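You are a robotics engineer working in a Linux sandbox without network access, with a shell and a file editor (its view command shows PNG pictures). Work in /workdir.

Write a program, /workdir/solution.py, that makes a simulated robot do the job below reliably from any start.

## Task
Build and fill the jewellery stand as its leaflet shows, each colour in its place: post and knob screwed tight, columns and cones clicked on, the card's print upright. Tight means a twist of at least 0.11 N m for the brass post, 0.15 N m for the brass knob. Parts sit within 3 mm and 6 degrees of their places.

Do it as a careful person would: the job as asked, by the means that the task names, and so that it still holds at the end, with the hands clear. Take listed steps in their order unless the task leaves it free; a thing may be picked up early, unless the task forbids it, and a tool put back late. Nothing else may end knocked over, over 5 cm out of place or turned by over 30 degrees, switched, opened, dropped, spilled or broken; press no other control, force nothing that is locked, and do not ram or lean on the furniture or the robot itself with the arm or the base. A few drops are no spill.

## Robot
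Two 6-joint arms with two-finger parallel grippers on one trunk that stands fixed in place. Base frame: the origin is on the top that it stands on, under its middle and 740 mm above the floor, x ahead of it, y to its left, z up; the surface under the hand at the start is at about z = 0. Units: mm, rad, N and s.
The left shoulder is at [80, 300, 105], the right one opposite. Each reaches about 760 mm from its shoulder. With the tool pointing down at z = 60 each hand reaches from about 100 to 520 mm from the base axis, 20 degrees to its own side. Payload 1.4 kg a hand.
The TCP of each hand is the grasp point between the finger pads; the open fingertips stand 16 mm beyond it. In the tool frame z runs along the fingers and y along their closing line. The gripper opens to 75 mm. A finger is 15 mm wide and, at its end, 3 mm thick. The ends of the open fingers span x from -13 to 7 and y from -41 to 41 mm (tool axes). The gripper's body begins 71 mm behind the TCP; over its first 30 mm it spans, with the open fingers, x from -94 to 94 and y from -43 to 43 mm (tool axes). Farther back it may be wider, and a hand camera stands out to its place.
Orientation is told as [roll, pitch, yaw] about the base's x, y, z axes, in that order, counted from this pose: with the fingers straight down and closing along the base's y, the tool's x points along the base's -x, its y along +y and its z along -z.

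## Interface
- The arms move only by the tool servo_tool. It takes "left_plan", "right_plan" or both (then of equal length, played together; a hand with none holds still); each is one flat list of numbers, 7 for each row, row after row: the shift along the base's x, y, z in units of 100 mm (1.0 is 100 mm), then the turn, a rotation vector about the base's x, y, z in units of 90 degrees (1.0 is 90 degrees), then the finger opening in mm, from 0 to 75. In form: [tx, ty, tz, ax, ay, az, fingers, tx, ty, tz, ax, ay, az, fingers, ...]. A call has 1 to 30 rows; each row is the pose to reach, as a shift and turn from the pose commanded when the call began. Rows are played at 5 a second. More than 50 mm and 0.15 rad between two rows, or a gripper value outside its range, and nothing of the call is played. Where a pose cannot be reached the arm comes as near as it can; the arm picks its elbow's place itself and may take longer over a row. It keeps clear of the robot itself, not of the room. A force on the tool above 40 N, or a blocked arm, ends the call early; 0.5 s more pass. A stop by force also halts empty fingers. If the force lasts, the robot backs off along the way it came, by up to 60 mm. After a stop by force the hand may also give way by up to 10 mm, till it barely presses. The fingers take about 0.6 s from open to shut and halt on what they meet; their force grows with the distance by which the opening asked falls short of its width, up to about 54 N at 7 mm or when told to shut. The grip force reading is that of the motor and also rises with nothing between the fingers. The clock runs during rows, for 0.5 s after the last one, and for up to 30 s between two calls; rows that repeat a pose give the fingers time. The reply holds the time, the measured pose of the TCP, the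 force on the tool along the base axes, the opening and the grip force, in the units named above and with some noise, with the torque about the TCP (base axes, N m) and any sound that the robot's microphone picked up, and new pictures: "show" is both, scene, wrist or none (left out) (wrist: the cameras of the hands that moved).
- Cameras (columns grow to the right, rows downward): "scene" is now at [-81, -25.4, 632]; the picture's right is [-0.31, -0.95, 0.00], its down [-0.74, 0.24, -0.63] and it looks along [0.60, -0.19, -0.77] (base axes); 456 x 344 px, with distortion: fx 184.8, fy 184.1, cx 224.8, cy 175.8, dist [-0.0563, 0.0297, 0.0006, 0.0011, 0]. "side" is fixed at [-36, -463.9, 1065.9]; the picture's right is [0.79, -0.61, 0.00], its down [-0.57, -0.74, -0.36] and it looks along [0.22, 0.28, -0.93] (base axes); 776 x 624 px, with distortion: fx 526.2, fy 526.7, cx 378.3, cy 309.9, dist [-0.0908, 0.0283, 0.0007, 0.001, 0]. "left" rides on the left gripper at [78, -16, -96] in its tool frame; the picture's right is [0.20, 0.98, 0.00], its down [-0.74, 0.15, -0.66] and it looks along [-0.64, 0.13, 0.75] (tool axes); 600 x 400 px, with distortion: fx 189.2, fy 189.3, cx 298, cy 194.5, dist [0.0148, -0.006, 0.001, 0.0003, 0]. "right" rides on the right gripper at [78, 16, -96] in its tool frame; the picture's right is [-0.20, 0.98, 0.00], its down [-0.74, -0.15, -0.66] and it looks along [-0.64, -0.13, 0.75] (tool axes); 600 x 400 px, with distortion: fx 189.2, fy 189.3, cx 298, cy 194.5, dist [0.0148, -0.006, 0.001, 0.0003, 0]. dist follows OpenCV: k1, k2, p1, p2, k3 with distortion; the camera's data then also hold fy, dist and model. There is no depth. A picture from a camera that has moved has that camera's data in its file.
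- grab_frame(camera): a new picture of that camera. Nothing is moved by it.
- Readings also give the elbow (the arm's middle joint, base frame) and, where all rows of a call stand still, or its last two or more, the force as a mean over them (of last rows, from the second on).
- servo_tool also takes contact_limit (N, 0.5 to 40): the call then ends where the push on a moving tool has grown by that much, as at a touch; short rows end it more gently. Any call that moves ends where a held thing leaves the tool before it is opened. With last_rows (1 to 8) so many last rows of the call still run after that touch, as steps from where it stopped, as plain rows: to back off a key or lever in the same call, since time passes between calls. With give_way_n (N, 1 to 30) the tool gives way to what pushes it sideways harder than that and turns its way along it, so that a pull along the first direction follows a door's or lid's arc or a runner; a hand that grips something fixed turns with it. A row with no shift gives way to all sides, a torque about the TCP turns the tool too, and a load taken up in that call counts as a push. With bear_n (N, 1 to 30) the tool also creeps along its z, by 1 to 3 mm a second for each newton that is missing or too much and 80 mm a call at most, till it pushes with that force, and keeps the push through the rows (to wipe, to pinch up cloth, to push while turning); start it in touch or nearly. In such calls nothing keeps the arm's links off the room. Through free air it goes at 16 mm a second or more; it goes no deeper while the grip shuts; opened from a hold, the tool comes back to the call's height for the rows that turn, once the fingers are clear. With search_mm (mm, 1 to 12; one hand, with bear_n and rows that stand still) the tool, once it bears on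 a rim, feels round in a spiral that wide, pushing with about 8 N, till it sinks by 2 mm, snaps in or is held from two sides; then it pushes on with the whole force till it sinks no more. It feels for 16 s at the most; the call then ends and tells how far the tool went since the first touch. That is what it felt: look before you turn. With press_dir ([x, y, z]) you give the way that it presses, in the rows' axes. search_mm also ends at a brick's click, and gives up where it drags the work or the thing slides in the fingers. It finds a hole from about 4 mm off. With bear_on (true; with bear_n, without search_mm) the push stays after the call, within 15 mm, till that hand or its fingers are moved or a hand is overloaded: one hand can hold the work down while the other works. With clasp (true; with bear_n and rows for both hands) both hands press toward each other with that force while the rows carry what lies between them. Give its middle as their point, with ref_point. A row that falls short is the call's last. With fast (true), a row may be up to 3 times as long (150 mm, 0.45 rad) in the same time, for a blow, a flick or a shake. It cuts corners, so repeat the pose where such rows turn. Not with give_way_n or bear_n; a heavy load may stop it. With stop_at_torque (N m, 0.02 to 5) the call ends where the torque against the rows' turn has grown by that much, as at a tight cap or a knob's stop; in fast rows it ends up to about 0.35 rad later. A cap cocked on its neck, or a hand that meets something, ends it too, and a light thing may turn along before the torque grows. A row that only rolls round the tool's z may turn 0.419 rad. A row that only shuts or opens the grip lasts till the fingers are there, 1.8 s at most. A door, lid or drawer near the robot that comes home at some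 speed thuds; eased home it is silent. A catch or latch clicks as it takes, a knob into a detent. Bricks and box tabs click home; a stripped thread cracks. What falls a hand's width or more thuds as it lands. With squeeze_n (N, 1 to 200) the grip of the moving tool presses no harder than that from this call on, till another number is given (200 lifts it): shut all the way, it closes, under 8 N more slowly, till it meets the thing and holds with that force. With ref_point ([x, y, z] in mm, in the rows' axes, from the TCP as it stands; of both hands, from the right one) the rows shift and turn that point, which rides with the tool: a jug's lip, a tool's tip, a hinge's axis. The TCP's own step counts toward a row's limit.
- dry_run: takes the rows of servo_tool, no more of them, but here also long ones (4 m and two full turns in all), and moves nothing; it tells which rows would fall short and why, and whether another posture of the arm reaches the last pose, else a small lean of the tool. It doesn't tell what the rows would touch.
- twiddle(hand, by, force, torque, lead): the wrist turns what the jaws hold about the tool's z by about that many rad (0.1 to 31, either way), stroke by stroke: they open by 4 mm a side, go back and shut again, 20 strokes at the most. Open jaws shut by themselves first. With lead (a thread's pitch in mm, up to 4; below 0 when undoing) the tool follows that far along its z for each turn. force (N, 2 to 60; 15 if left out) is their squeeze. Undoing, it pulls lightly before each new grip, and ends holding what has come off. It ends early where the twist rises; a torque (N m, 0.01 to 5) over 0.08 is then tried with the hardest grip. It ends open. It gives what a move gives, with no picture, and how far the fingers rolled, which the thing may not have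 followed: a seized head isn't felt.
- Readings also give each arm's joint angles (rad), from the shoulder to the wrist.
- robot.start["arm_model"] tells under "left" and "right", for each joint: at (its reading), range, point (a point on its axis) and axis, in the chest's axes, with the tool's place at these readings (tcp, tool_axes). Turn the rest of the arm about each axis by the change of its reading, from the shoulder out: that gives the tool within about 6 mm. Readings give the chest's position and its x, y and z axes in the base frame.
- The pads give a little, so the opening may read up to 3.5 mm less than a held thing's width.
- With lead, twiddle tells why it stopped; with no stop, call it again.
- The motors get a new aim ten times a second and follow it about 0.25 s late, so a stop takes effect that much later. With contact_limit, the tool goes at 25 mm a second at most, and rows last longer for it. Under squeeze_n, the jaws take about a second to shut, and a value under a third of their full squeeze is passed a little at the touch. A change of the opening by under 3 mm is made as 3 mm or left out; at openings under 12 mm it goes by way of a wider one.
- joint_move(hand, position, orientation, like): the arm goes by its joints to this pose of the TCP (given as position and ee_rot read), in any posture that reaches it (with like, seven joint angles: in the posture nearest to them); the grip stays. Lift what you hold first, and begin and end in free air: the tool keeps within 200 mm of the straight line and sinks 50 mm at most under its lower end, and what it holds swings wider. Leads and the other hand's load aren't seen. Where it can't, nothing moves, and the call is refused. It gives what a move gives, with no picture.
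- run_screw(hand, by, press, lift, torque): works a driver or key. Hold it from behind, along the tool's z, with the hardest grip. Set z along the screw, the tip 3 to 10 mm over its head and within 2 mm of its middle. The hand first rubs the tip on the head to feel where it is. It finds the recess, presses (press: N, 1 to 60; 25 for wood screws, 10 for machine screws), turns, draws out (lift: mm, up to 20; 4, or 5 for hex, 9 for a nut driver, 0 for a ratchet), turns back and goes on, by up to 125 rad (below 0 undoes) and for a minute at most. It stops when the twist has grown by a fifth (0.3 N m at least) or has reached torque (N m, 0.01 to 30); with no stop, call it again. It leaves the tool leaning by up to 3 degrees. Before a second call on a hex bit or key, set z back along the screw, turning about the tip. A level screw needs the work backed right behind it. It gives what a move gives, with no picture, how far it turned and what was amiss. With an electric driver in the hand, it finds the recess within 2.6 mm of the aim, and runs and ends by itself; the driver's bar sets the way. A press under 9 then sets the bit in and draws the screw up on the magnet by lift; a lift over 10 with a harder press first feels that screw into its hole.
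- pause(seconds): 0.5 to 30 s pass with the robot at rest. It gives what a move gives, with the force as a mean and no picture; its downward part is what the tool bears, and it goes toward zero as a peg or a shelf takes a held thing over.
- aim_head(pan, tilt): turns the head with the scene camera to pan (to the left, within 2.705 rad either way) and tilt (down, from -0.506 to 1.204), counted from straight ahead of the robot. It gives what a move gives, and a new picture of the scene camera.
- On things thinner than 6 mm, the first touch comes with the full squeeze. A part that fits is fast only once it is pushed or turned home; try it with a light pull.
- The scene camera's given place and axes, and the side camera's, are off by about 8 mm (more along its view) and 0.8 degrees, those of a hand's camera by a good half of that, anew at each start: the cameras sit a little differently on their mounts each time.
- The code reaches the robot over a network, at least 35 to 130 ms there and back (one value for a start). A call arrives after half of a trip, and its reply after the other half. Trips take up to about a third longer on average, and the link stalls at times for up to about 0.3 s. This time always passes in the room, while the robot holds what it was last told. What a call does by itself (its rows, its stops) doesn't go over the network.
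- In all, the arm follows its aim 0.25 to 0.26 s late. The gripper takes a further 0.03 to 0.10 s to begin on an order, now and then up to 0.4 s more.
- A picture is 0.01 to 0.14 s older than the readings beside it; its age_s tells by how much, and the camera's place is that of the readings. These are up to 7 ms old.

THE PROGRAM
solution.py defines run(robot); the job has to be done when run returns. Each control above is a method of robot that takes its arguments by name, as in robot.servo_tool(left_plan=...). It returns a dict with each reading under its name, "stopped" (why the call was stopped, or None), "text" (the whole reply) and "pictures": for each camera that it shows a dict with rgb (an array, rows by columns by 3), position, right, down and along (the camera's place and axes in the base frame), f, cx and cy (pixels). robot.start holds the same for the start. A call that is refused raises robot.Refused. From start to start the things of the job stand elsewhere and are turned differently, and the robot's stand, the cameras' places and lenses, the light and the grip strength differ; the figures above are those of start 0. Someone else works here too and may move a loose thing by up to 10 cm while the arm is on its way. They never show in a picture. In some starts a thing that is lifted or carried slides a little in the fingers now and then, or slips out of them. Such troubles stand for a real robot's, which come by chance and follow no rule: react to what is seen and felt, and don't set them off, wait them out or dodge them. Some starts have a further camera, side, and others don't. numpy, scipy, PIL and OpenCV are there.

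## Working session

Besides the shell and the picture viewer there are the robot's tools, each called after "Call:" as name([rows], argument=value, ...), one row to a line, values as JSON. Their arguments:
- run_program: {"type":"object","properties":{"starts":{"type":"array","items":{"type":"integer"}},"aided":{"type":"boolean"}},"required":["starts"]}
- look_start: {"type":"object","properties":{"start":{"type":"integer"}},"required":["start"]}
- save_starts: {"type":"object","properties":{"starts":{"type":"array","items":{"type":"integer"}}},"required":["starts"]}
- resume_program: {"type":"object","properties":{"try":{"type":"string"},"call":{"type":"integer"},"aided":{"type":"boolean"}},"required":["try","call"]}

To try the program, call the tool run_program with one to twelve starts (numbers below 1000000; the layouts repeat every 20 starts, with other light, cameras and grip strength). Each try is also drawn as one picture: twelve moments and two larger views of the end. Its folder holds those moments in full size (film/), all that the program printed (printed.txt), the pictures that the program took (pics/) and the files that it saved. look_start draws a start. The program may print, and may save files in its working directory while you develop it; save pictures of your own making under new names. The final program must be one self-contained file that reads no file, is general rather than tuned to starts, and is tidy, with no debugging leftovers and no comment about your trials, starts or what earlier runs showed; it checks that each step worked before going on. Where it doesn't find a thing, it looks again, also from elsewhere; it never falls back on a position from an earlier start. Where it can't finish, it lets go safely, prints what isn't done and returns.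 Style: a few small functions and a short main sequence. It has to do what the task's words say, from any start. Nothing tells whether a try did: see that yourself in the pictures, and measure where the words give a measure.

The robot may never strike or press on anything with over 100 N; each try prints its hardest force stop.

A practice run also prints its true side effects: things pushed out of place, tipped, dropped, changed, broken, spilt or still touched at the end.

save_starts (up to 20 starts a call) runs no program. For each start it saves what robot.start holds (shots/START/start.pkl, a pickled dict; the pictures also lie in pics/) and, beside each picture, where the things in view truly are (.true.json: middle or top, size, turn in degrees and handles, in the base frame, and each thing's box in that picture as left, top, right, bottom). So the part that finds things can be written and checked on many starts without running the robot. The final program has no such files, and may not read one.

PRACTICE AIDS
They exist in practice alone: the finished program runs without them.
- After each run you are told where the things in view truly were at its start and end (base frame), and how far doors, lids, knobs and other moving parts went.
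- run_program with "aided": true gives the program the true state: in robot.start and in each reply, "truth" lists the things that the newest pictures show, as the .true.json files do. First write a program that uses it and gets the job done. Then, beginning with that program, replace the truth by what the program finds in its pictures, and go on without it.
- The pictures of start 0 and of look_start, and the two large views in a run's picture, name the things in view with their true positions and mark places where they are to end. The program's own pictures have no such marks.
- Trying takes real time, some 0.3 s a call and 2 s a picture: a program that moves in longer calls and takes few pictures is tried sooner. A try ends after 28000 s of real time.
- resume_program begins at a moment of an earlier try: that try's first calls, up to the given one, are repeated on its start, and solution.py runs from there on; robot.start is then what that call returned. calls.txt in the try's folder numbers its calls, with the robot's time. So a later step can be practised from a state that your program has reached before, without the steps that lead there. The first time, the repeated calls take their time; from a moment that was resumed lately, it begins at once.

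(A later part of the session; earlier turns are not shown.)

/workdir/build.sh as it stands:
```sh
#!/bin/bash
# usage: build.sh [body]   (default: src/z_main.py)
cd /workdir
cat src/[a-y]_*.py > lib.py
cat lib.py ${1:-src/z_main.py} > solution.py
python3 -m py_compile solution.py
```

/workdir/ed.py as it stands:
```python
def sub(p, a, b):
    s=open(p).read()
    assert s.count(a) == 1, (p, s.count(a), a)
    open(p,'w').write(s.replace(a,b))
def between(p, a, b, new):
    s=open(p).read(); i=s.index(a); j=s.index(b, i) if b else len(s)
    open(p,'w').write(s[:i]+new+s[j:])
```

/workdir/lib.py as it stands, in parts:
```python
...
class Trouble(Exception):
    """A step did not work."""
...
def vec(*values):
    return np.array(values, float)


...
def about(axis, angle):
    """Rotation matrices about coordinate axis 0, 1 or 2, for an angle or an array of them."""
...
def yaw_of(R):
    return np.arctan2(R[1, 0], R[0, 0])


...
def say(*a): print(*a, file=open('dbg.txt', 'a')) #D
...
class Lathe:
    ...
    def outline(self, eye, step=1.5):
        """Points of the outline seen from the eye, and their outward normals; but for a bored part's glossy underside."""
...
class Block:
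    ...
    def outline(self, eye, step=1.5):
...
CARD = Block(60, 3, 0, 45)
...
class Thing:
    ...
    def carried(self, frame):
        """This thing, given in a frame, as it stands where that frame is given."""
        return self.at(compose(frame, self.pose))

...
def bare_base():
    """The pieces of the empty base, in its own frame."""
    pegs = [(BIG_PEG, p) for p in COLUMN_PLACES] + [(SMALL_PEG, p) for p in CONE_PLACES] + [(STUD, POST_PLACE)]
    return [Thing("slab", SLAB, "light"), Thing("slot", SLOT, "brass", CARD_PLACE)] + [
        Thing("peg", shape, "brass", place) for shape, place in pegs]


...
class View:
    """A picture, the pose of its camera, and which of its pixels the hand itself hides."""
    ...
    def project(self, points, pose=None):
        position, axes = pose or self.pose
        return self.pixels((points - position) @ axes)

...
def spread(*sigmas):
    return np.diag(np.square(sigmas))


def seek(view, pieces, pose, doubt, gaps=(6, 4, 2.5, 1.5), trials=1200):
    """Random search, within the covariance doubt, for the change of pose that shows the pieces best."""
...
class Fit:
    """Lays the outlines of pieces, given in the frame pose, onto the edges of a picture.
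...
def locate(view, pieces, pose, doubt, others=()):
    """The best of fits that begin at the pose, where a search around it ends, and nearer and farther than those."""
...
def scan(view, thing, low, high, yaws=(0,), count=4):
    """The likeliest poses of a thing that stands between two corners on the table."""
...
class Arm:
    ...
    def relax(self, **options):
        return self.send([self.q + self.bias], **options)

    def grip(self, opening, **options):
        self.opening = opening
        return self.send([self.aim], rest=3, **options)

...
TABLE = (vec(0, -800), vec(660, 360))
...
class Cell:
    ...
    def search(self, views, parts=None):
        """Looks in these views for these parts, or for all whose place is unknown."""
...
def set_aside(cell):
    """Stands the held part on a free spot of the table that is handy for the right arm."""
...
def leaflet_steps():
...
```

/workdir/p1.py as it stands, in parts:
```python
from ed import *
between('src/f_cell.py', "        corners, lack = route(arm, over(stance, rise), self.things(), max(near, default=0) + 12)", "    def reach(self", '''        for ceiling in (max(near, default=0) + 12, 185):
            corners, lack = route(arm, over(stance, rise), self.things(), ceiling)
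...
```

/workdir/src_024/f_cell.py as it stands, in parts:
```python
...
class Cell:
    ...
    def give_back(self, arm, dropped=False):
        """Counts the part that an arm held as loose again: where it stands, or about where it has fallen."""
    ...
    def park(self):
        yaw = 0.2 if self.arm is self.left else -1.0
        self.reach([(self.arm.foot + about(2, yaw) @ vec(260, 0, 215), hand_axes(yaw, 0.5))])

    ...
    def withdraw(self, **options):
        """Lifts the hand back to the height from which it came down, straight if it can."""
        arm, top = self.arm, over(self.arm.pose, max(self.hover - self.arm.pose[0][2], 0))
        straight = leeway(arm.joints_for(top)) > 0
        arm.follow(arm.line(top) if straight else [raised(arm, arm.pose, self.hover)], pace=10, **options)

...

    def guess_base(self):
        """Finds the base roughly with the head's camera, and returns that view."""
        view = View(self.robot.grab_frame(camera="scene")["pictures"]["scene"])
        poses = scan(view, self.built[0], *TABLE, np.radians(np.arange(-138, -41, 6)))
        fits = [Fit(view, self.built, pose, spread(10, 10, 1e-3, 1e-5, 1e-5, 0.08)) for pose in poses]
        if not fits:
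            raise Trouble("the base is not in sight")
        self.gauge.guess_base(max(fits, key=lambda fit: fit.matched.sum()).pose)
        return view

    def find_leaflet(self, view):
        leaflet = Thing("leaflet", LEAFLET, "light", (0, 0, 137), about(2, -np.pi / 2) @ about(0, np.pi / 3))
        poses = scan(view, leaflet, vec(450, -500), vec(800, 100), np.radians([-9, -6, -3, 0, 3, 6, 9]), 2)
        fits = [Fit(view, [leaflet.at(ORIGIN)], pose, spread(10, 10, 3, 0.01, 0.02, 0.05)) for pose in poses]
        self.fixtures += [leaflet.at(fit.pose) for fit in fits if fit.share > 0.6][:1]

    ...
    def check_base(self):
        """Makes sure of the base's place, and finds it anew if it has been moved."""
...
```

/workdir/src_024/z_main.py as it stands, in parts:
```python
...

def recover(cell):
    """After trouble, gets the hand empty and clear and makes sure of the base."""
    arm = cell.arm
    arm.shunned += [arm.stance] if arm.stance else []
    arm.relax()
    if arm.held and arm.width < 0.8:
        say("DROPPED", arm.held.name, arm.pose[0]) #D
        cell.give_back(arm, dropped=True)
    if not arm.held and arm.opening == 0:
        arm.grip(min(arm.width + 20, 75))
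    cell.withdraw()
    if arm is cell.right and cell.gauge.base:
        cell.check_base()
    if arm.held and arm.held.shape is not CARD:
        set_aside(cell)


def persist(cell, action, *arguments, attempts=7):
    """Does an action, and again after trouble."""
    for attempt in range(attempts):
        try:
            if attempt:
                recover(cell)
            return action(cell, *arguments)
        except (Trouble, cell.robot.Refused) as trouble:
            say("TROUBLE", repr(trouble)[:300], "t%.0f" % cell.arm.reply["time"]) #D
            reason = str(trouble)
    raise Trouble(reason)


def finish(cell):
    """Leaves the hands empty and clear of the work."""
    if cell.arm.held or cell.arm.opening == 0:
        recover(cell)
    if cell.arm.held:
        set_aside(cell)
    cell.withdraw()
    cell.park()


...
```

```bash
cd /workdir; grep "TROUBLE\|FAILED\|CRASH\|DROPPED\|SLID\|END\|CORRUPT" runs/025_start*/dbg.txt | cut -c1-200; awk '/^pick blue/{f=1} f' runs/025_start38/dbg.txt | cut -c1-200 | tail -70
```

```text
runs/025_start37/dbg.txt:CORRUPT -21.866940278419428 -73.19522470802505
runs/025_start37/dbg.txt:TROUBLE Trouble('the base is not where it was') t113
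runs/025_start37/dbg.txt:CORRUPT -16.938821529537123 -54.99331024535482
runs/025_start37/dbg.txt:TROUBLE Trouble('the base is not where it was') t740
runs/025_start37/dbg.txt:CORRUPT 43.20442378287033 -5.425611835648907
runs/025_start37/dbg.txt:TROUBLE Trouble('the base is not where it was') t830
runs/025_start37/dbg.txt:CORRUPT 67.38097921463962 54.51705941460062
runs/025_start37/dbg.txt:TROUBLE Trouble('the base is not where it was') t1033
runs/025_start37/dbg.txt:END [] t1112 cpu 71
runs/025_start38/dbg.txt:CORRUPT -53.51306910916901 4.883893149438675
runs/025_start38/dbg.txt:TROUBLE Trouble('the base is not where it was') t136
runs/025_start38/dbg.txt:CORRUPT -60.676023515820866 -68.20959059014113
runs/025_start38/dbg.txt:TROUBLE Trouble('the base is not where it was') t715
runs/025_start38/dbg.txt:CORRUPT 34.14370973970373 -58.010561079781375
runs/025_start38/dbg.txt:TROUBLE Trouble('the base is not where it was') t808
runs/025_start38/dbg.txt:TROUBLE Trouble('the red bangle is not on its place') t938
runs/025_start38/dbg.txt:CORRUPT -47.19602341859429 4.658930409991933
runs/025_start38/dbg.txt:TROUBLE Trouble('the base is not where it was') t1024
runs/025_start38/dbg.txt:TROUBLE Trouble('the base is not in sight') t1050
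runs/025_start38/dbg.txt:TROUBLE Trouble('the base is not in sight') t1077
runs/025_start38/dbg.txt:TROUBLE Trouble('the base is not in sight') t1104
runs/025_start38/dbg.txt:TROUBLE Trouble('the base is not in sight') t1131
runs/025_start38/dbg.txt:CRASH Traceback (most recent call last):
runs/025_start38/dbg.txt:END [] t1131 cpu 92
runs/025_start39/dbg.txt:CORRUPT -69.66052578219153 -0.6379993970469919
runs/025_start39/dbg.txt:TROUBLE Trouble('the base is not where it was') t107
runs/025_start39/dbg.txt:CORRUPT -24.862350650298513 67.41681656418669
runs/025_start39/dbg.txt:TROUBLE Trouble('the base is not where it was') t690
runs/025_start39/dbg.txt:CORRUPT 30.65255720496777 42.75047234381909
runs/025_start39/dbg.txt:TROUBLE Trouble('the base is not where it was') t797
runs/025_start39/dbg.txt:TROUBLE Trouble('the blue bangle is not where it was') t925
runs/025_start39/dbg.txt:CORRUPT -41.400525594461236 -70.84487459664666
runs/025_start39/dbg.txt:TROUBLE Trouble('the base is not where it was') t964
runs/025_start39/dbg.txt:END [] t1048 cpu 74
  sight blue bangle [178] [265] [-1.6 -3.   4.5  0.9  1.6  0.1]
  sight blue bangle [176] [278] [-1.   0.6 -0.1  2.5  1.3 -0.1]
  settled 2 [ 0.3  0.6 -0.4] [-2.   1.7 -2.3 -1.7 -1.5  4.4]
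    sink 15.2 13.9 [0.0, 0.7, 1.8]
    sink 12.2 12.4 [-0.8, 0.3, 0.9]
    sink 9.2 8.1 [-0.6, -0.9, 2.2]
    sink 6.2 7.5 [0.5, -0.4, 1.6]
    sink 3.2 2.7 [1.9, 0.4, 3.0]
    sink 0.2 -0.3 [0.1, 0.2, 0.5]
    sink -2.8 -0.4 [2.3, 5.5, 1.8]
    sink -5.8 -0.7 [0.5, 0.8, 7.2]
  floor 1.8
  settled 2 [ 0.4 -1.2 -2. ] [ 1.4 -1.4 -6.8  8.  -1.5  4.4]
  down [ 1.4 -0.7  1.8] t1016 F[2.3, 6.8, 0.5] M[0.06, 0.02, -0.04] w74.9 f0 
  shut t1018 F[1.8, 6.3, -0.5] M[0.06, 0.07, 0.0] w68.6 f54 
  held [142] [192] [ -2.4  -0.5   2.3 -21.2 -18.9   4.8]  [150] [ -2.7  -0.6   2.7 -20.5 -22.5   4.6] w 68.6
CORRUPT -47.19602341859429 4.658930409991933
put blue bangle t1019
  reach 0 lack 0 [ 320.2 -331.5   36.2] yaw -0.52 lean 0.17 top 200
  gauge slab False 26 356 [-1.6 -1.5 -0.2 -1.3  2.4 -2. ]
TROUBLE Trouble('the base is not where it was') t1024
  reach 0 lack 0 [ 214.1 -271.   173.3] yaw 0.27 lean 0.30 top 172
  gauge slab False 84 861 [ -2.4 -10.4  -2.8  -8.8   7.9 -13.8]
  reach 0 lack 0 [ 200.5 -518.8  215. ] yaw -1.00 lean 0.50 top 213
  reach 0 lack 0 [ 443.5 -228.5  237.2] yaw 0.36 lean 0.43 top 235
  gauge slab False 133 888 [ 9.3  6.2 -0.2  0.6  0.6 -2.8]
  reach 0 lack 0 [ 200.5 -518.8  215. ] yaw -1.00 lean 0.50 top 213
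  reach 0 lack 0 [ 451.2 -149.5  212.2] yaw -0.14 lean 0.43 top 211
  gauge slab False 94 866 [ 15.4 -30.5  -0.4  -1.4   1.9  38.2]
  reach 0 lack 0 [ 200.5 -518.8  215. ] yaw -1.00 lean 0.50 top 213
TROUBLE Trouble('the base is not in sight') t1050
  reach 0 lack 0 [ 436.7 -212.7  237.2] yaw 0.26 lean 0.43 top 235
  gauge slab False 49 1088 [-47.6  25.8  -2.7  -1.9   7.   43.5]
  reach 0 lack 0 [ 200.5 -518.8  215. ] yaw -1.00 lean 0.50 top 213
  reach 0 lack 0 [ 442.9 -228.3  237.2] yaw 0.36 lean 0.43 top 235
  gauge slab False 101 865 [15.7  4.5 -1.1 -2.3  2.  43.8]
  reach 0 lack 0 [ 200.5 -518.8  215. ] yaw -1.00 lean 0.50 top 213
  reach 0 lack 0 [ 450.7 -149.3  212.2] yaw -0.14 lean 0.43 top 211
  gauge slab False 80 832 [ 19.6 -25.1  -1.4   0.5   2.8 103.8]
  reach 0 lack 0 [ 200.5 -518.8  215. ] yaw -1.00 lean 0.50 top 213
TROUBLE Trouble('the base is not in sight') t1077
  reach 0 lack 0 [ 436.8 -212.8  237.2] yaw 0.26 lean 0.43 top 235
  gauge slab False 114 1008 [ 9.1 54.6  0.8  0.4 -2.  -6.5]
  reach 0 lack 0 [ 200.5 -518.8  215. ] yaw -1.00 lean 0.50 top 213
  reach 0 lack 0 [ 442.5 -227.9  237.2] yaw 0.36 lean 0.43 top 235
  gauge slab False 41 1074 [-40.4  39.2  -1.    0.2   2.5 -50.4]
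  reach 0 lack 0 [ 200.5 -518.8  215. ] yaw -1.00 lean 0.50 top 213
  reach 0 lack 0 [ 450.1 -149.   212.2] yaw -0.14 lean 0.43 top 211
  gauge slab False 76 840 [ 18.6 -25.1  -1.5  -0.6   3.4  98.3]
  reach 0 lack 0 [ 200.5 -518.8  215. ] yaw -1.00 lean 0.50 top 213
TROUBLE Trouble('the base is not in sight') t1104
  reach 0 lack 0 [ 437.2 -213.   237.2] yaw 0.26 lean 0.43 top 235
  gauge slab False 116 1035 [ 7.6 56.   2.2  3.  -4.8 -6.5]
  reach 0 lack 0 [ 200.5 -518.8  215. ] yaw -1.00 lean 0.50 top 213
  reach 0 lack 0 [ 442.4 -227.8  237.2] yaw 0.36 lean 0.43 top 235
  gauge slab False 97 961 [13.2 40.3  2.1  2.7 -4.9 46.7]
  reach 0 lack 0 [ 200.5 -518.8  215. ] yaw -1.00 lean 0.50 top 213
  reach 0 lack 0 [ 450.8 -149.4  212.2] yaw -0.14 lean 0.43 top 211
  gauge slab False 84 831 [ 21.2 -26.2  -3.    0.6   6.5  86.5]
  reach 0 lack 0 [ 200.5 -518.8  215. ] yaw -1.00 lean 0.50 top 213
TROUBLE Trouble('the base is not in sight') t1131
CRASH Traceback (most recent call last):
  File "solution.py", line 1896, in run
    persist(cell, assemble, step, attempts=5)
    ~~~~~~~^^^^^^^^^^^^^^^^^^^^^^^^^^^^^^^^^^
  File "solution.py", line 1856, in persist
    raise Trouble(reason)
<run_path>.Trouble: the base is not in sight

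END [] t1131 cpu 92
```

```bash
cd /workdir; cat > t22.py <<'EOF'
import sys, json, glob, re, lib
from lib import *
exec(open('src/z_main.py').read())
def load(f):
    j = json.load(open(f[:-4] + '.json')); j['rgb'] = cv2.imread(f)[..., ::-1].copy(); return View(j)
if __name__ == '__main__':
    fs = sorted(glob.glob('runs/025_start38/pics/*_scene.png'), key=lambda f: int(re.search(r'/(\d+)_', f)[1])); print(fs)
    v = load(fs[4]); built = bare_base() + [s.piece for s in leaflet_steps()[:6]]
    poses = scan(v, built[0], *TABLE, np.radians(np.arange(-138, -41, 6)), 8)
    im = cv2.resize(v.picture['rgb'][..., ::-1], None, fx=2.5, fy=2.5, interpolation=cv2.INTER_CUBIC)
    for i, pose in enumerate(poses):
        fit = Fit(v, built, pose, spread(10, 10, 1e-3, 1e-5, 1e-5, 0.08))
        print(pose[0], fit.pose[0], np.degrees(yaw_of(fit.pose[1])).round(), fit.matched, fit.open, round(fit.share, 2), round(fit.evidence))
        if i < 4:
            for a in v.project(built[0].carried(fit.pose).outline(v.pose[0], 6)[0]): cv2.circle(im, tuple(np.round(a * 2.5).astype(int)), 1, [(0,0,255),(0,255,0),(255,0,0),(255,0,255)][i], -1)
    cv2.imwrite('v/m.png', im)
EOF
python3 t22.py
```

```text
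['runs/025_start38/pics/688_scene.png', 'runs/025_start38/pics/705_scene.png', 'runs/025_start38/pics/678_scene.png', 'runs/025_start38/pics/000_scene.png', 'runs/025_start38/pics/419_scene.png', 'runs/025_start38/pics/700_scene.png', 'runs/025_start38/pics/003_scene.png', 'runs/025_start38/pics/491_scene.png', 'runs/025_start38/pics/722_scene.png', 'runs/025_start38/pics/661_scene.png', 'runs/025_start38/pics/712_scene.png', 'runs/025_start38/pics/695_scene.png', 'runs/025_start38/pics/717_scene.png', 'runs/025_start38/pics/106_scene.png', 'runs/025_start38/pics/666_scene.png', 'runs/025_start38/pics/683_scene.png', 'runs/025_start38/pics/671_scene.png']
[ 324. -244.    0.] [ 324.1 -243.2   -0. ] -82.0 [230 100   0   0   0   0   0   0  88  91  60   0   0   0] [246 118   0   0  29  29  29   0  95 204  93 174 221 191] 0.4 -106
[ 604. -676.    0.] [ 615.7 -666.8   -0. ] -91.0 [96  0  0  0  0  0  0  0  4  0  0  0  0  0] [253 118   0   5  29  29  29   0 135 146  89 197 217 139] 0.07 -297
[ 596. -156.    0.] [ 596.4 -155.8    0. ] -89.0 [172   0   0   0   0   0   0   0   0  19   0  22   0   0] [270 118   0   0  29  29  29   0 117 166  89 187 221 159] 0.15 -301
[ 596. -308.    0.] [ 595.9 -306.2    0. ] -89.0 [110   0   0   0   0   0   0   0   0  19   0   0   0   0] [264 118   0   0  29  29  29   0 121 164  89 189 219 159] 0.09 -339
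[  20. -508.    0.] [  24.2 -504.1    0. ] -90.0 [127   0   0   0   0   0   0   0   0   0   0   0   0   0] [260 121   0   0  29  29  29   0  95 208  93 178 157 193] 0.09 -408
[604. 220.   0.] [612.3 216.1   0. ] -90.0 [103   0   0   0   0   0   0   0   0   0   0   0   0   0] [266 119   0   0  29  29  29   0 121 164  89 191 221 147] 0.07 -353
[ 380. -796.    0.] [ 377.7 -804.4    0. ] -76.0 [89  0  0  0  0  0  0  0  0 11  0  0  0  0] [236 118   0   0  29  29  29   0 105 150  89 193 173 145] 0.08 -283
[ 684. -156.    0.] [ 679.5 -152.6    0. ] -89.0 [143   0   0   0   0   0   0   0   0  12   0   0   0   0] [271 118   0   0  29  29  29   0 123 158  89 191 219 151] 0.11 -313
```

View /workdir/v/m.png

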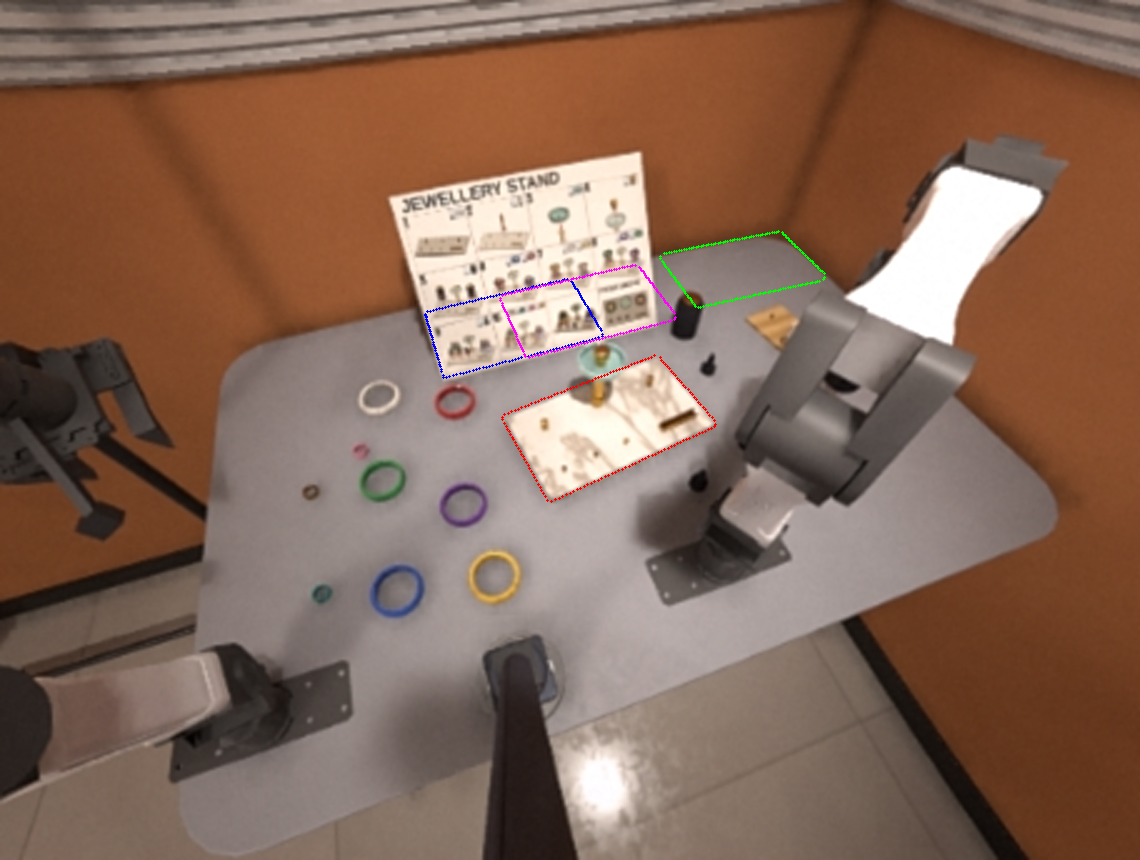

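```bash
cd /workdir; sed -i "s#v = load(fs\[4\])#v = load('runs/025_start38/pics/661_scene.png')#; s#; print(fs)##" t22.py; python3 t22.py
```

```text
[ 268. -252.    0.] [ 271.7 -253.    -0. ] -80.0 [81  0  0  0  0  0  0  0  0 26  0  0  0  0] [240 118   0   0  29  29  29   0  89 204  91 176 221 193] 0.08 -454
[ 596. -156.    0.] [ 596.7 -155.8    0. ] -89.0 [172   0   0   0   0   0   0   0   0  19   0  24   0   0] [270 118   0   0  29  29  29   0 117 166  89 187 221 159] 0.15 -300
[604. 220.   0.] [612.3 216.4   0. ] -90.0 [103   0   0   0   0   0   0   0   5   0   0   0   0   0] [266 119   0   0  29  29  29   0 121 164  89 191 221 147] 0.08 -350
[  20. -508.    0.] [  23.  -500.3   -0. ] -90.0 [122   0   0   0   0   0   0   0   0   0   0   0   0   0] [260 121   0   0  29  29  29   0  95 204  93 178 157 193] 0.09 -411
[ 684. -156.    0.] [ 680.  -152.4    0. ] -89.0 [139   0   0   0   0   0   0   0   0   9   0   0   0   0] [271 118   0   0  29  29  29   0 123 158  89 191 219 151] 0.11 -317
[ 692. -380.    0.] [ 695.4 -371.5   -0. ] -87.0 [103   0   0   0   0   0   0   0   0  40   0   0   0   0] [262 118   0   0  29  29  29   0 131 152  91 195 219 145] 0.1 -300
[ 612. -660.    0.] [ 613.4 -663.9    0. ] -91.0 [92  0  0  0  0  0  0  0  5  0  0  0  0  0] [253 118   0   3  29  29  29   0 135 146  89 197 217 139] 0.07 -299
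[ 596. -252.    0.] [ 592.8 -251.1   -0. ] -89.0 [137   0   0   0   0   0   0   0   0  20   0   0   0   0] [265 118   0   0  29  29  29   0 121 166  89 187 219 159] 0.11 -329
```

View /workdir/v/m.png

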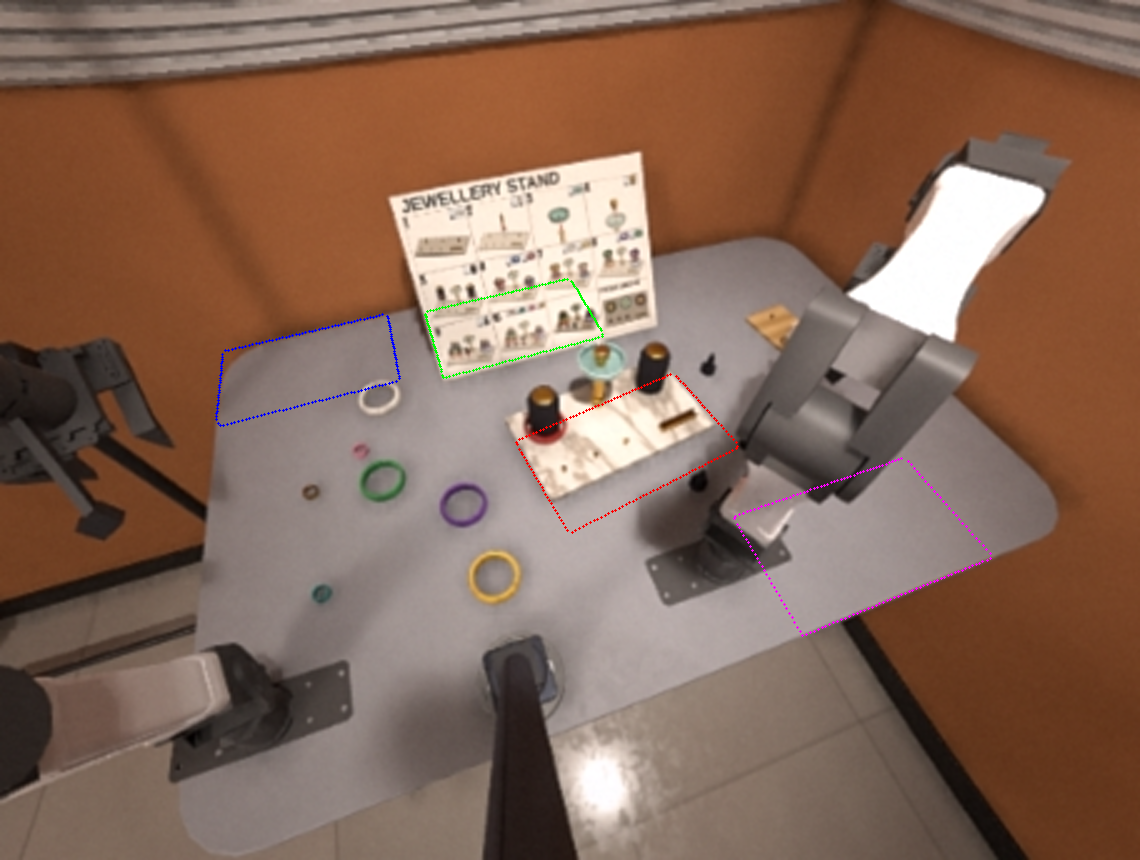

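```bash
cd /workdir; cat > t23.py <<'EOF'
import sys, json, glob, re, lib, time, pickle
from t22 import *
def guess(v, built, last=None):
    poses = scan(v, built[0], *TABLE, np.radians(np.arange(-138, -41, 6))) + ([last] if last else [])
    fits = [Fit(v, built, pose, spread(10, 10, 1e-3, 1e-5, 1e-5, 0.08), start=seek(v, built, pose, spread(45, 45, 1e-3, 1e-5, 1e-5, 0.1), (8, 4, 2.5, 1.5))) for pose in poses]
    return fits
steps = leaflet_steps()
cases = [(f'runs/025_start38/pics/{n}_scene.png', k, (324, -242)) for n, k in (('661', 6), ('666', 6), ('700', 6), ('491', 4), ('419', 3), ('106', 0))]
for n, b in ((22, (328, -236)), (30, (296, -236)), (13, (259, -238)), (21, (306, -234))):
    cases.append((f'runs/024_start{n}/pics/003_scene.png', 0, b))
for f, k, b in cases:
    v = load(f); built = bare_base() + [s.piece for s in steps[:k]]; t = time.time()
    last = (vec(b[0] + 60, b[1] - 50, 0), about(2, -1.5))
    fits = guess(v, built, last)
    print(f[5:], b, '%.1fs' % (time.time() - t), [(f.pose[0][:2].round().tolist(), int(f.matched.sum())) for f in fits])
EOF
python3 t23.py
```

```text
025_start38/pics/661_scene.png (324, -242) 3.1s [([323.0, -243.0], 996), ([594.0, -78.0], 139), ([468.0, 260.0], 51), ([37.0, -378.0], 166), ([324.0, -243.0], 985)]
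025_start38/pics/666_scene.png (324, -242) 3.0s [([323.0, -243.0], 994), ([594.0, -77.0], 138), ([467.0, 261.0], 56), ([40.0, -387.0], 166), ([324.0, -243.0], 982)]
025_start38/pics/700_scene.png (324, -242) 3.0s [([323.0, -243.0], 1000), ([595.0, -77.0], 135), ([42.0, -389.0], 149), ([469.0, 260.0], 55), ([324.0, -243.0], 985)]
025_start38/pics/491_scene.png (324, -242) 2.6s [([324.0, -243.0], 768), ([25.0, -372.0], 213), ([587.0, -80.0], 165), ([467.0, 260.0], 52), ([324.0, -244.0], 764)]
025_start38/pics/419_scene.png (324, -242) 2.2s [([324.0, -243.0], 611), ([509.0, -660.0], 65), ([576.0, -43.0], 114), ([594.0, -402.0], 158), ([324.0, -243.0], 608)]
025_start38/pics/106_scene.png (324, -242) 1.6s [([324.0, -244.0], 392), ([572.0, -667.0], 99), ([325.0, -244.0], 394), ([-15.0, -583.0], 104), ([325.0, -244.0], 392)]
024_start22/pics/003_scene.png (328, -236) 1.6s [([334.0, -236.0], 408), ([16.0, -522.0], 141), ([632.0, -684.0], 134), ([552.0, -697.0], 68), ([334.0, -237.0], 405)]
024_start30/pics/003_scene.png (296, -236) 1.6s [([307.0, -233.0], 452), ([682.0, -613.0], 103), ([747.0, -638.0], 104), ([307.0, -233.0], 453), ([307.0, -233.0], 452)]
024_start13/pics/003_scene.png (259, -238) 1.6s [([261.0, -237.0], 408), ([617.0, -665.0], 129), ([582.0, -142.0], 166), ([300.0, -372.0], 62), ([261.0, -237.0], 405)]
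024_start21/pics/003_scene.png (306, -234) 1.6s [([308.0, -239.0], 430), ([566.0, -677.0], 70), ([596.0, -134.0], 189), ([255.0, -611.0], 77), ([308.0, -239.0], 438)]
```

```bash
cd /workdir; cat > e6.py <<'EOF'
from ed import sub, between
sub('src/f_cell.py', '''        poses = scan(view, self.built[0], *TABLE, np.radians(np.arange(-138, -41, 6)))
        fits = [Fit(view, self.built, pose, spread(10, 10, 1e-3, 1e-5, 1e-5, 0.08)) for pose in poses]
        if not fits:
            raise Trouble("the base is not in sight")
        self.gauge.guess_base(max(fits, key=lambda fit: fit.matched.sum()).pose)
''', '''        poses = scan(view, self.built[0], *TABLE, np.radians(np.arange(-138, -41, 6))) + [self.gauge.base]
        fits = [locate(view, self.built, pose, spread(45, 45, 1e-3, 1e-5, 1e-5, 0.1)) for pose in poses if pose]
        best = max(fits, key=lambda fit: fit.matched.sum(), default=None)
        if not best or best.share < 0.35:
            raise Trouble("the base is not in sight")
        say("  guess", best.pose[0], best.matched.sum(), best.open.sum()) #D
        self.gauge.guess_base(best.pose)
''')
EOF
python3 e6.py; ./build.sh; cat > t23.py <<'EOF'
import sys, json, glob, re, lib, time, pickle
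from t22 import *
steps = leaflet_steps()
cases = [(f'runs/025_start38/pics/{n}_scene.png', k, (324, -242)) for n, k in (('661', 6), ('491', 4), ('419', 3), ('106', 0))]
cases += [(f, 0, None) for f in sorted(glob.glob('runs/02[045]_start*/pics/003_scene.png'))]
for f, k, b in cases:
    v = load(f); built = bare_base() + [s.piece for s in steps[:k]]; t = time.time()
    last = b and (vec(b[0] + 60, b[1] - 50, 0), about(2, -1.5))
    poses = scan(v, built[0], *TABLE, np.radians(np.arange(-138, -41, 6))) + [last]
    fits = [locate(v, built, pose, spread(45, 45, 1e-3, 1e-5, 1e-5, 0.1)) for pose in poses if pose]
    print(f[5:], '%.1fs' % (time.time() - t), [(f.pose[0][:2].round().tolist(), int(f.matched.sum()), round(float(f.share), 2)) for f in sorted(fits, key=lambda f: -f.matched.sum())][:3])
EOF
python3 t23.py
```

```text
025_start38/pics/661_scene.png 4.2s [([323.0, -243.0], 993, 0.7), ([324.0, -243.0], 991, 0.69), ([597.0, -156.0], 215, 0.15)]
025_start38/pics/491_scene.png 3.5s [([324.0, -243.0], 766, 0.67), ([324.0, -243.0], 766, 0.67), ([598.0, -156.0], 221, 0.19)]
025_start38/pics/419_scene.png 3.2s [([324.0, -243.0], 608, 0.62), ([324.0, -243.0], 606, 0.61), ([596.0, -155.0], 194, 0.19)]
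025_start38/pics/106_scene.png 2.2s [([324.0, -244.0], 392, 0.61), ([324.0, -244.0], 392, 0.61), ([324.0, -244.0], 392, 0.61)]
020_start22/pics/003_scene.png 2.0s [([334.0, -236.0], 410, 0.63), ([16.0, -522.0], 143, 0.22), ([632.0, -684.0], 131, 0.2)]
020_start24/pics/003_scene.png 2.0s [([332.0, -254.0], 484, 0.75), ([591.0, -224.0], 187, 0.28), ([13.0, -556.0], 143, 0.22)]
020_start25/pics/003_scene.png 2.0s [([312.0, -231.0], 509, 0.79), ([312.0, -231.0], 509, 0.79), ([627.0, -681.0], 139, 0.21)]
020_start28/pics/003_scene.png 1.9s [([303.0, -231.0], 501, 0.78), ([593.0, -181.0], 186, 0.28), ([630.0, -667.0], 146, 0.22)]
020_start30/pics/003_scene.png 1.9s [([307.0, -233.0], 452, 0.7), ([307.0, -233.0], 452, 0.7), ([604.0, -542.0], 177, 0.27)]
020_start31/pics/003_scene.png 1.9s [([337.0, -227.0], 471, 0.73), ([337.0, -227.0], 470, 0.72), ([606.0, -134.0], 178, 0.27)]
020_start33/pics/003_scene.png 1.9s [([253.0, -242.0], 480, 0.75), ([253.0, -242.0], 480, 0.75), ([581.0, -141.0], 202, 0.31)]
020_start34/pics/003_scene.png 1.9s [([299.0, -251.0], 503, 0.78), ([578.0, -235.0], 193, 0.29), ([685.0, -487.0], 148, 0.23)]
020_start35/pics/003_scene.png 1.9s [([298.0, -239.0], 417, 0.65), ([298.0, -239.0], 417, 0.65), ([590.0, -163.0], 210, 0.32)]
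020_start36/pics/003_scene.png 1.9s [([325.0, -241.0], 486, 0.75), ([325.0, -241.0], 485, 0.75), ([325.0, -241.0], 485, 0.75)]
024_start13/pics/003_scene.png 1.9s [([261.0, -237.0], 408, 0.63), ([580.0, -141.0], 173, 0.26), ([618.0, -666.0], 131, 0.2)]
024_start20/pics/003_scene.png 1.9s [([297.0, -228.0], 410, 0.64), ([614.0, -211.0], 216, 0.33), ([612.0, -315.0], 185, 0.28)]
024_start21/pics/003_scene.png 1.9s [([308.0, -239.0], 431, 0.66), ([596.0, -134.0], 188, 0.29), ([620.0, -679.0], 134, 0.2)]
024_start22/pics/003_scene.png 1.9s [([334.0, -236.0], 407, 0.63), ([16.0, -522.0], 140, 0.21), ([632.0, -684.0], 130, 0.2)]
024_start23/pics/003_scene.png 2.0s [([323.0, -217.0], 436, 0.67), ([585.0, -137.0], 175, 0.27), ([604.0, 178.0], 125, 0.19)]
024_start26/pics/003_scene.png 1.9s [([300.0, -236.0], 511, 0.79), ([590.0, -160.0], 199, 0.3), ([634.0, -684.0], 148, 0.23)]
024_start27/pics/003_scene.png 1.9s [([315.0, -233.0], 455, 0.7), ([315.0, -233.0], 455, 0.7), ([579.0, -109.0], 184, 0.28)]
024_start29/pics/003_scene.png 1.9s [([303.0, -235.0], 474, 0.73), ([303.0, -235.0], 474, 0.73), ([593.0, -149.0], 213, 0.32)]
024_start30/pics/003_scene.png 1.9s [([307.0, -233.0], 452, 0.7), ([307.0, -233.0], 452, 0.7), ([604.0, -542.0], 177, 0.27)]
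024_start32/pics/003_scene.png 1.9s [([297.0, -242.0], 436, 0.67), ([576.0, -235.0], 181, 0.28), ([630.0, 81.0], 158, 0.24)]
025_start37/pics/003_scene.png 1.9s [([267.0, -251.0], 486, 0.75), ([267.0, -251.0], 486, 0.75), ([594.0, -206.0], 209, 0.32)]
025_start38/pics/003_scene.png 1.9s [([324.0, -243.0], 394, 0.61), ([324.0, -243.0], 394, 0.61), ([594.0, -154.0], 171, 0.26)]
025_start39/pics/003_scene.png 1.9s [([294.0, -237.0], 470, 0.73), ([294.0, -237.0], 470, 0.73), ([597.0, -114.0], 169, 0.26)]
```

```bash
cd /workdir; cat > e6.py <<'EOF'
from ed import sub, between
between('src/f_cell.py', '    def guess_base(self):', '    def find_leaflet(', '''    def guess_base(self):
        """Finds the base roughly with the head's camera, and returns that view."""
        for pan in (-0.3, -0.7, 0.1):
            view = View(self.robot.aim_head(pan=pan, tilt=0.89)["pictures"]["scene"])
            poses = scan(view, self.built[0], *TABLE, np.radians(np.arange(-138, -41, 6))) + [self.gauge.base]
            fits = [locate(view, self.built, pose, spread(45, 45, 1e-3, 1e-5, 1e-5, 0.1)) for pose in poses if pose]
            best = max(fits, key=lambda fit: fit.matched.sum(), default=None)
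            if best and best.share > 0.4:
                say("  guess", best.pose[0], best.matched.sum(), best.open.sum()) #D
                self.gauge.guess_base(best.pose)
                return view
        raise Trouble("the base is not in sight")

''')
between('src/z_main.py', 'def recover(cell):', 'def persist(', '''def back_off(cell):
    """Stops pushing, notices a part that has slipped out, opens a hand that holds no loose part and lifts it."""
    arm = cell.arm
    arm.relax()
    if arm.held and arm.width < 0.8:
        say("DROPPED", arm.held.name, arm.pose[0]) #D
        cell.give_back(arm, dropped=True)
    if not arm.held and arm.opening == 0:
        arm.grip(min(arm.width + 20, 75))
    cell.withdraw()


def recover(cell):
    """After trouble, gets the hand clear, makes sure of the base and sets down what the hand holds."""
    arm = cell.arm
    arm.shunned += [arm.stance] if arm.stance else []
    back_off(cell)
    if arm is cell.right and cell.gauge.base:
        cell.check_base()
    if arm.held and arm.held.shape is not CARD:
        set_aside(cell)


''')
sub('src/z_main.py', '''    if cell.arm.held or cell.arm.opening == 0:
        recover(cell)
    if cell.arm.held:
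        set_aside(cell)
    cell.withdraw()
    cell.park()
''', '''    back_off(cell)
    if cell.arm.held:
        set_aside(cell)
    cell.park()
''')
EOF
python3 e6.py; python3 - <<'EOF'
import pickle
for n in range(20):
    s=pickle.load(open(f'shots/{n}/start.pkl','rb')); print(n, [v for k,v in s.items() if 'head' in k], s['pictures']['scene']['position'], end=' | ')
EOF
cat src/z_main.py | tail -45; python3 -m pyflakes --version
```

```text
0 [[-0.311, 0.887]] [-81.  -25.4 632. ] | 1 [[-0.204, 0.976]] [-84.6 -15.6 624.8] | 2 [[-0.321, 0.939]] [-84.5 -25.1 627.8] | 3 [[-0.213, 1.03]] [-88.4 -15.4 620.9] | 4 [[-0.332, 1.009]] [-89.4 -24.4 622.3] | 5 [[-0.38, 0.991]] [-89.5 -28.2 623.6] | 6 [[-0.272, 0.988]] [-86.6 -20.6 623.9] | 7 [[-0.272, 1.012]] [-88.3 -20.1 622.1] | 8 [[-0.304, 0.899]] [-81.7 -24.6 630.9] | 9 [[-0.401, 1.073]] [-95.6 -27.3 617.6] | 10 [[-0.356, 0.995]] [-89.1 -26.5 623.4] | 11 [[-0.283, 0.927]] [-81.3 -22.8 626.4] | 12 [[-0.351, 1.133]] [-98.7 -22.3 613.6] | 13 [[-0.428, 1.117]] [-99.6 -27.6 614.6] | 14 [[-0.302, 1.079]] [-93.6 -20.7 617.3] | 15 [[-0.284, 1.11]] [-95.7 -18.7 615.1] | 16 [[-0.297, 0.941]] [-84.1 -23.1 627.5] | 17 [[-0.342, 1.075]] [-94.2 -23.4 617.6] | 18 [[-0.48, 0.974]] [-90.1 -36.4 622.5] | 19 [[-0.26, 1.058]] [-91.3 -18.2 618.6] | 
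def recover(cell):
    """After trouble, gets the hand clear, makes sure of the base and sets down what the hand holds."""
    arm = cell.arm
    arm.shunned += [arm.stance] if arm.stance else []
    back_off(cell)
    if arm is cell.right and cell.gauge.base:
        cell.check_base()
    if arm.held and arm.held.shape is not CARD:
        set_aside(cell)


def persist(cell, action, *arguments, attempts=7):
    """Does an action, and again after trouble."""
    for attempt in range(attempts):
        try:
            if attempt:
                recover(cell)
            return action(cell, *arguments)
        except (Trouble, cell.robot.Refused) as trouble:
            say("TROUBLE", repr(trouble)[:300], "t%.0f" % cell.arm.reply["time"]) #D
            reason = str(trouble)
    raise Trouble(reason)


def finish(cell):
    """Leaves the hands empty and clear of the work."""
    back_off(cell)
    if cell.arm.held:
        set_aside(cell)
    cell.park()


def run(robot):
    cell, steps = Cell(robot), leaflet_steps()
    try:
        persist(cell, Cell.survey, attempts=3)
        while steps:
            persist(cell, assemble, steps[0])
            steps.pop(0)
    except Trouble as trouble:
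        print(f"Stopped: {trouble}. Not done: {', '.join(step.piece.name for step in steps)}.")
    with contextlib.suppress(Trouble):
        persist(cell, finish, attempts=3)
    say("END", len(steps), "t%.0f" % cell.arm.reply["time"], "cpu %.0f" % __import__("time").process_time()) #D
python3.13: No module named pyflakes
```

```bash
cd /workdir; sed -i 's/aim_head(pan=pan, tilt=0.89)/aim_head(pan=pan, tilt=0.95)/' src/f_cell.py; ./build.sh; rm -rf src_026; cp -r src src_026; df -h /workdir | tail -1; du -sh runs
```

```text
/dev/vda        252G   11G   71G  13% /
8.6G	runs
```

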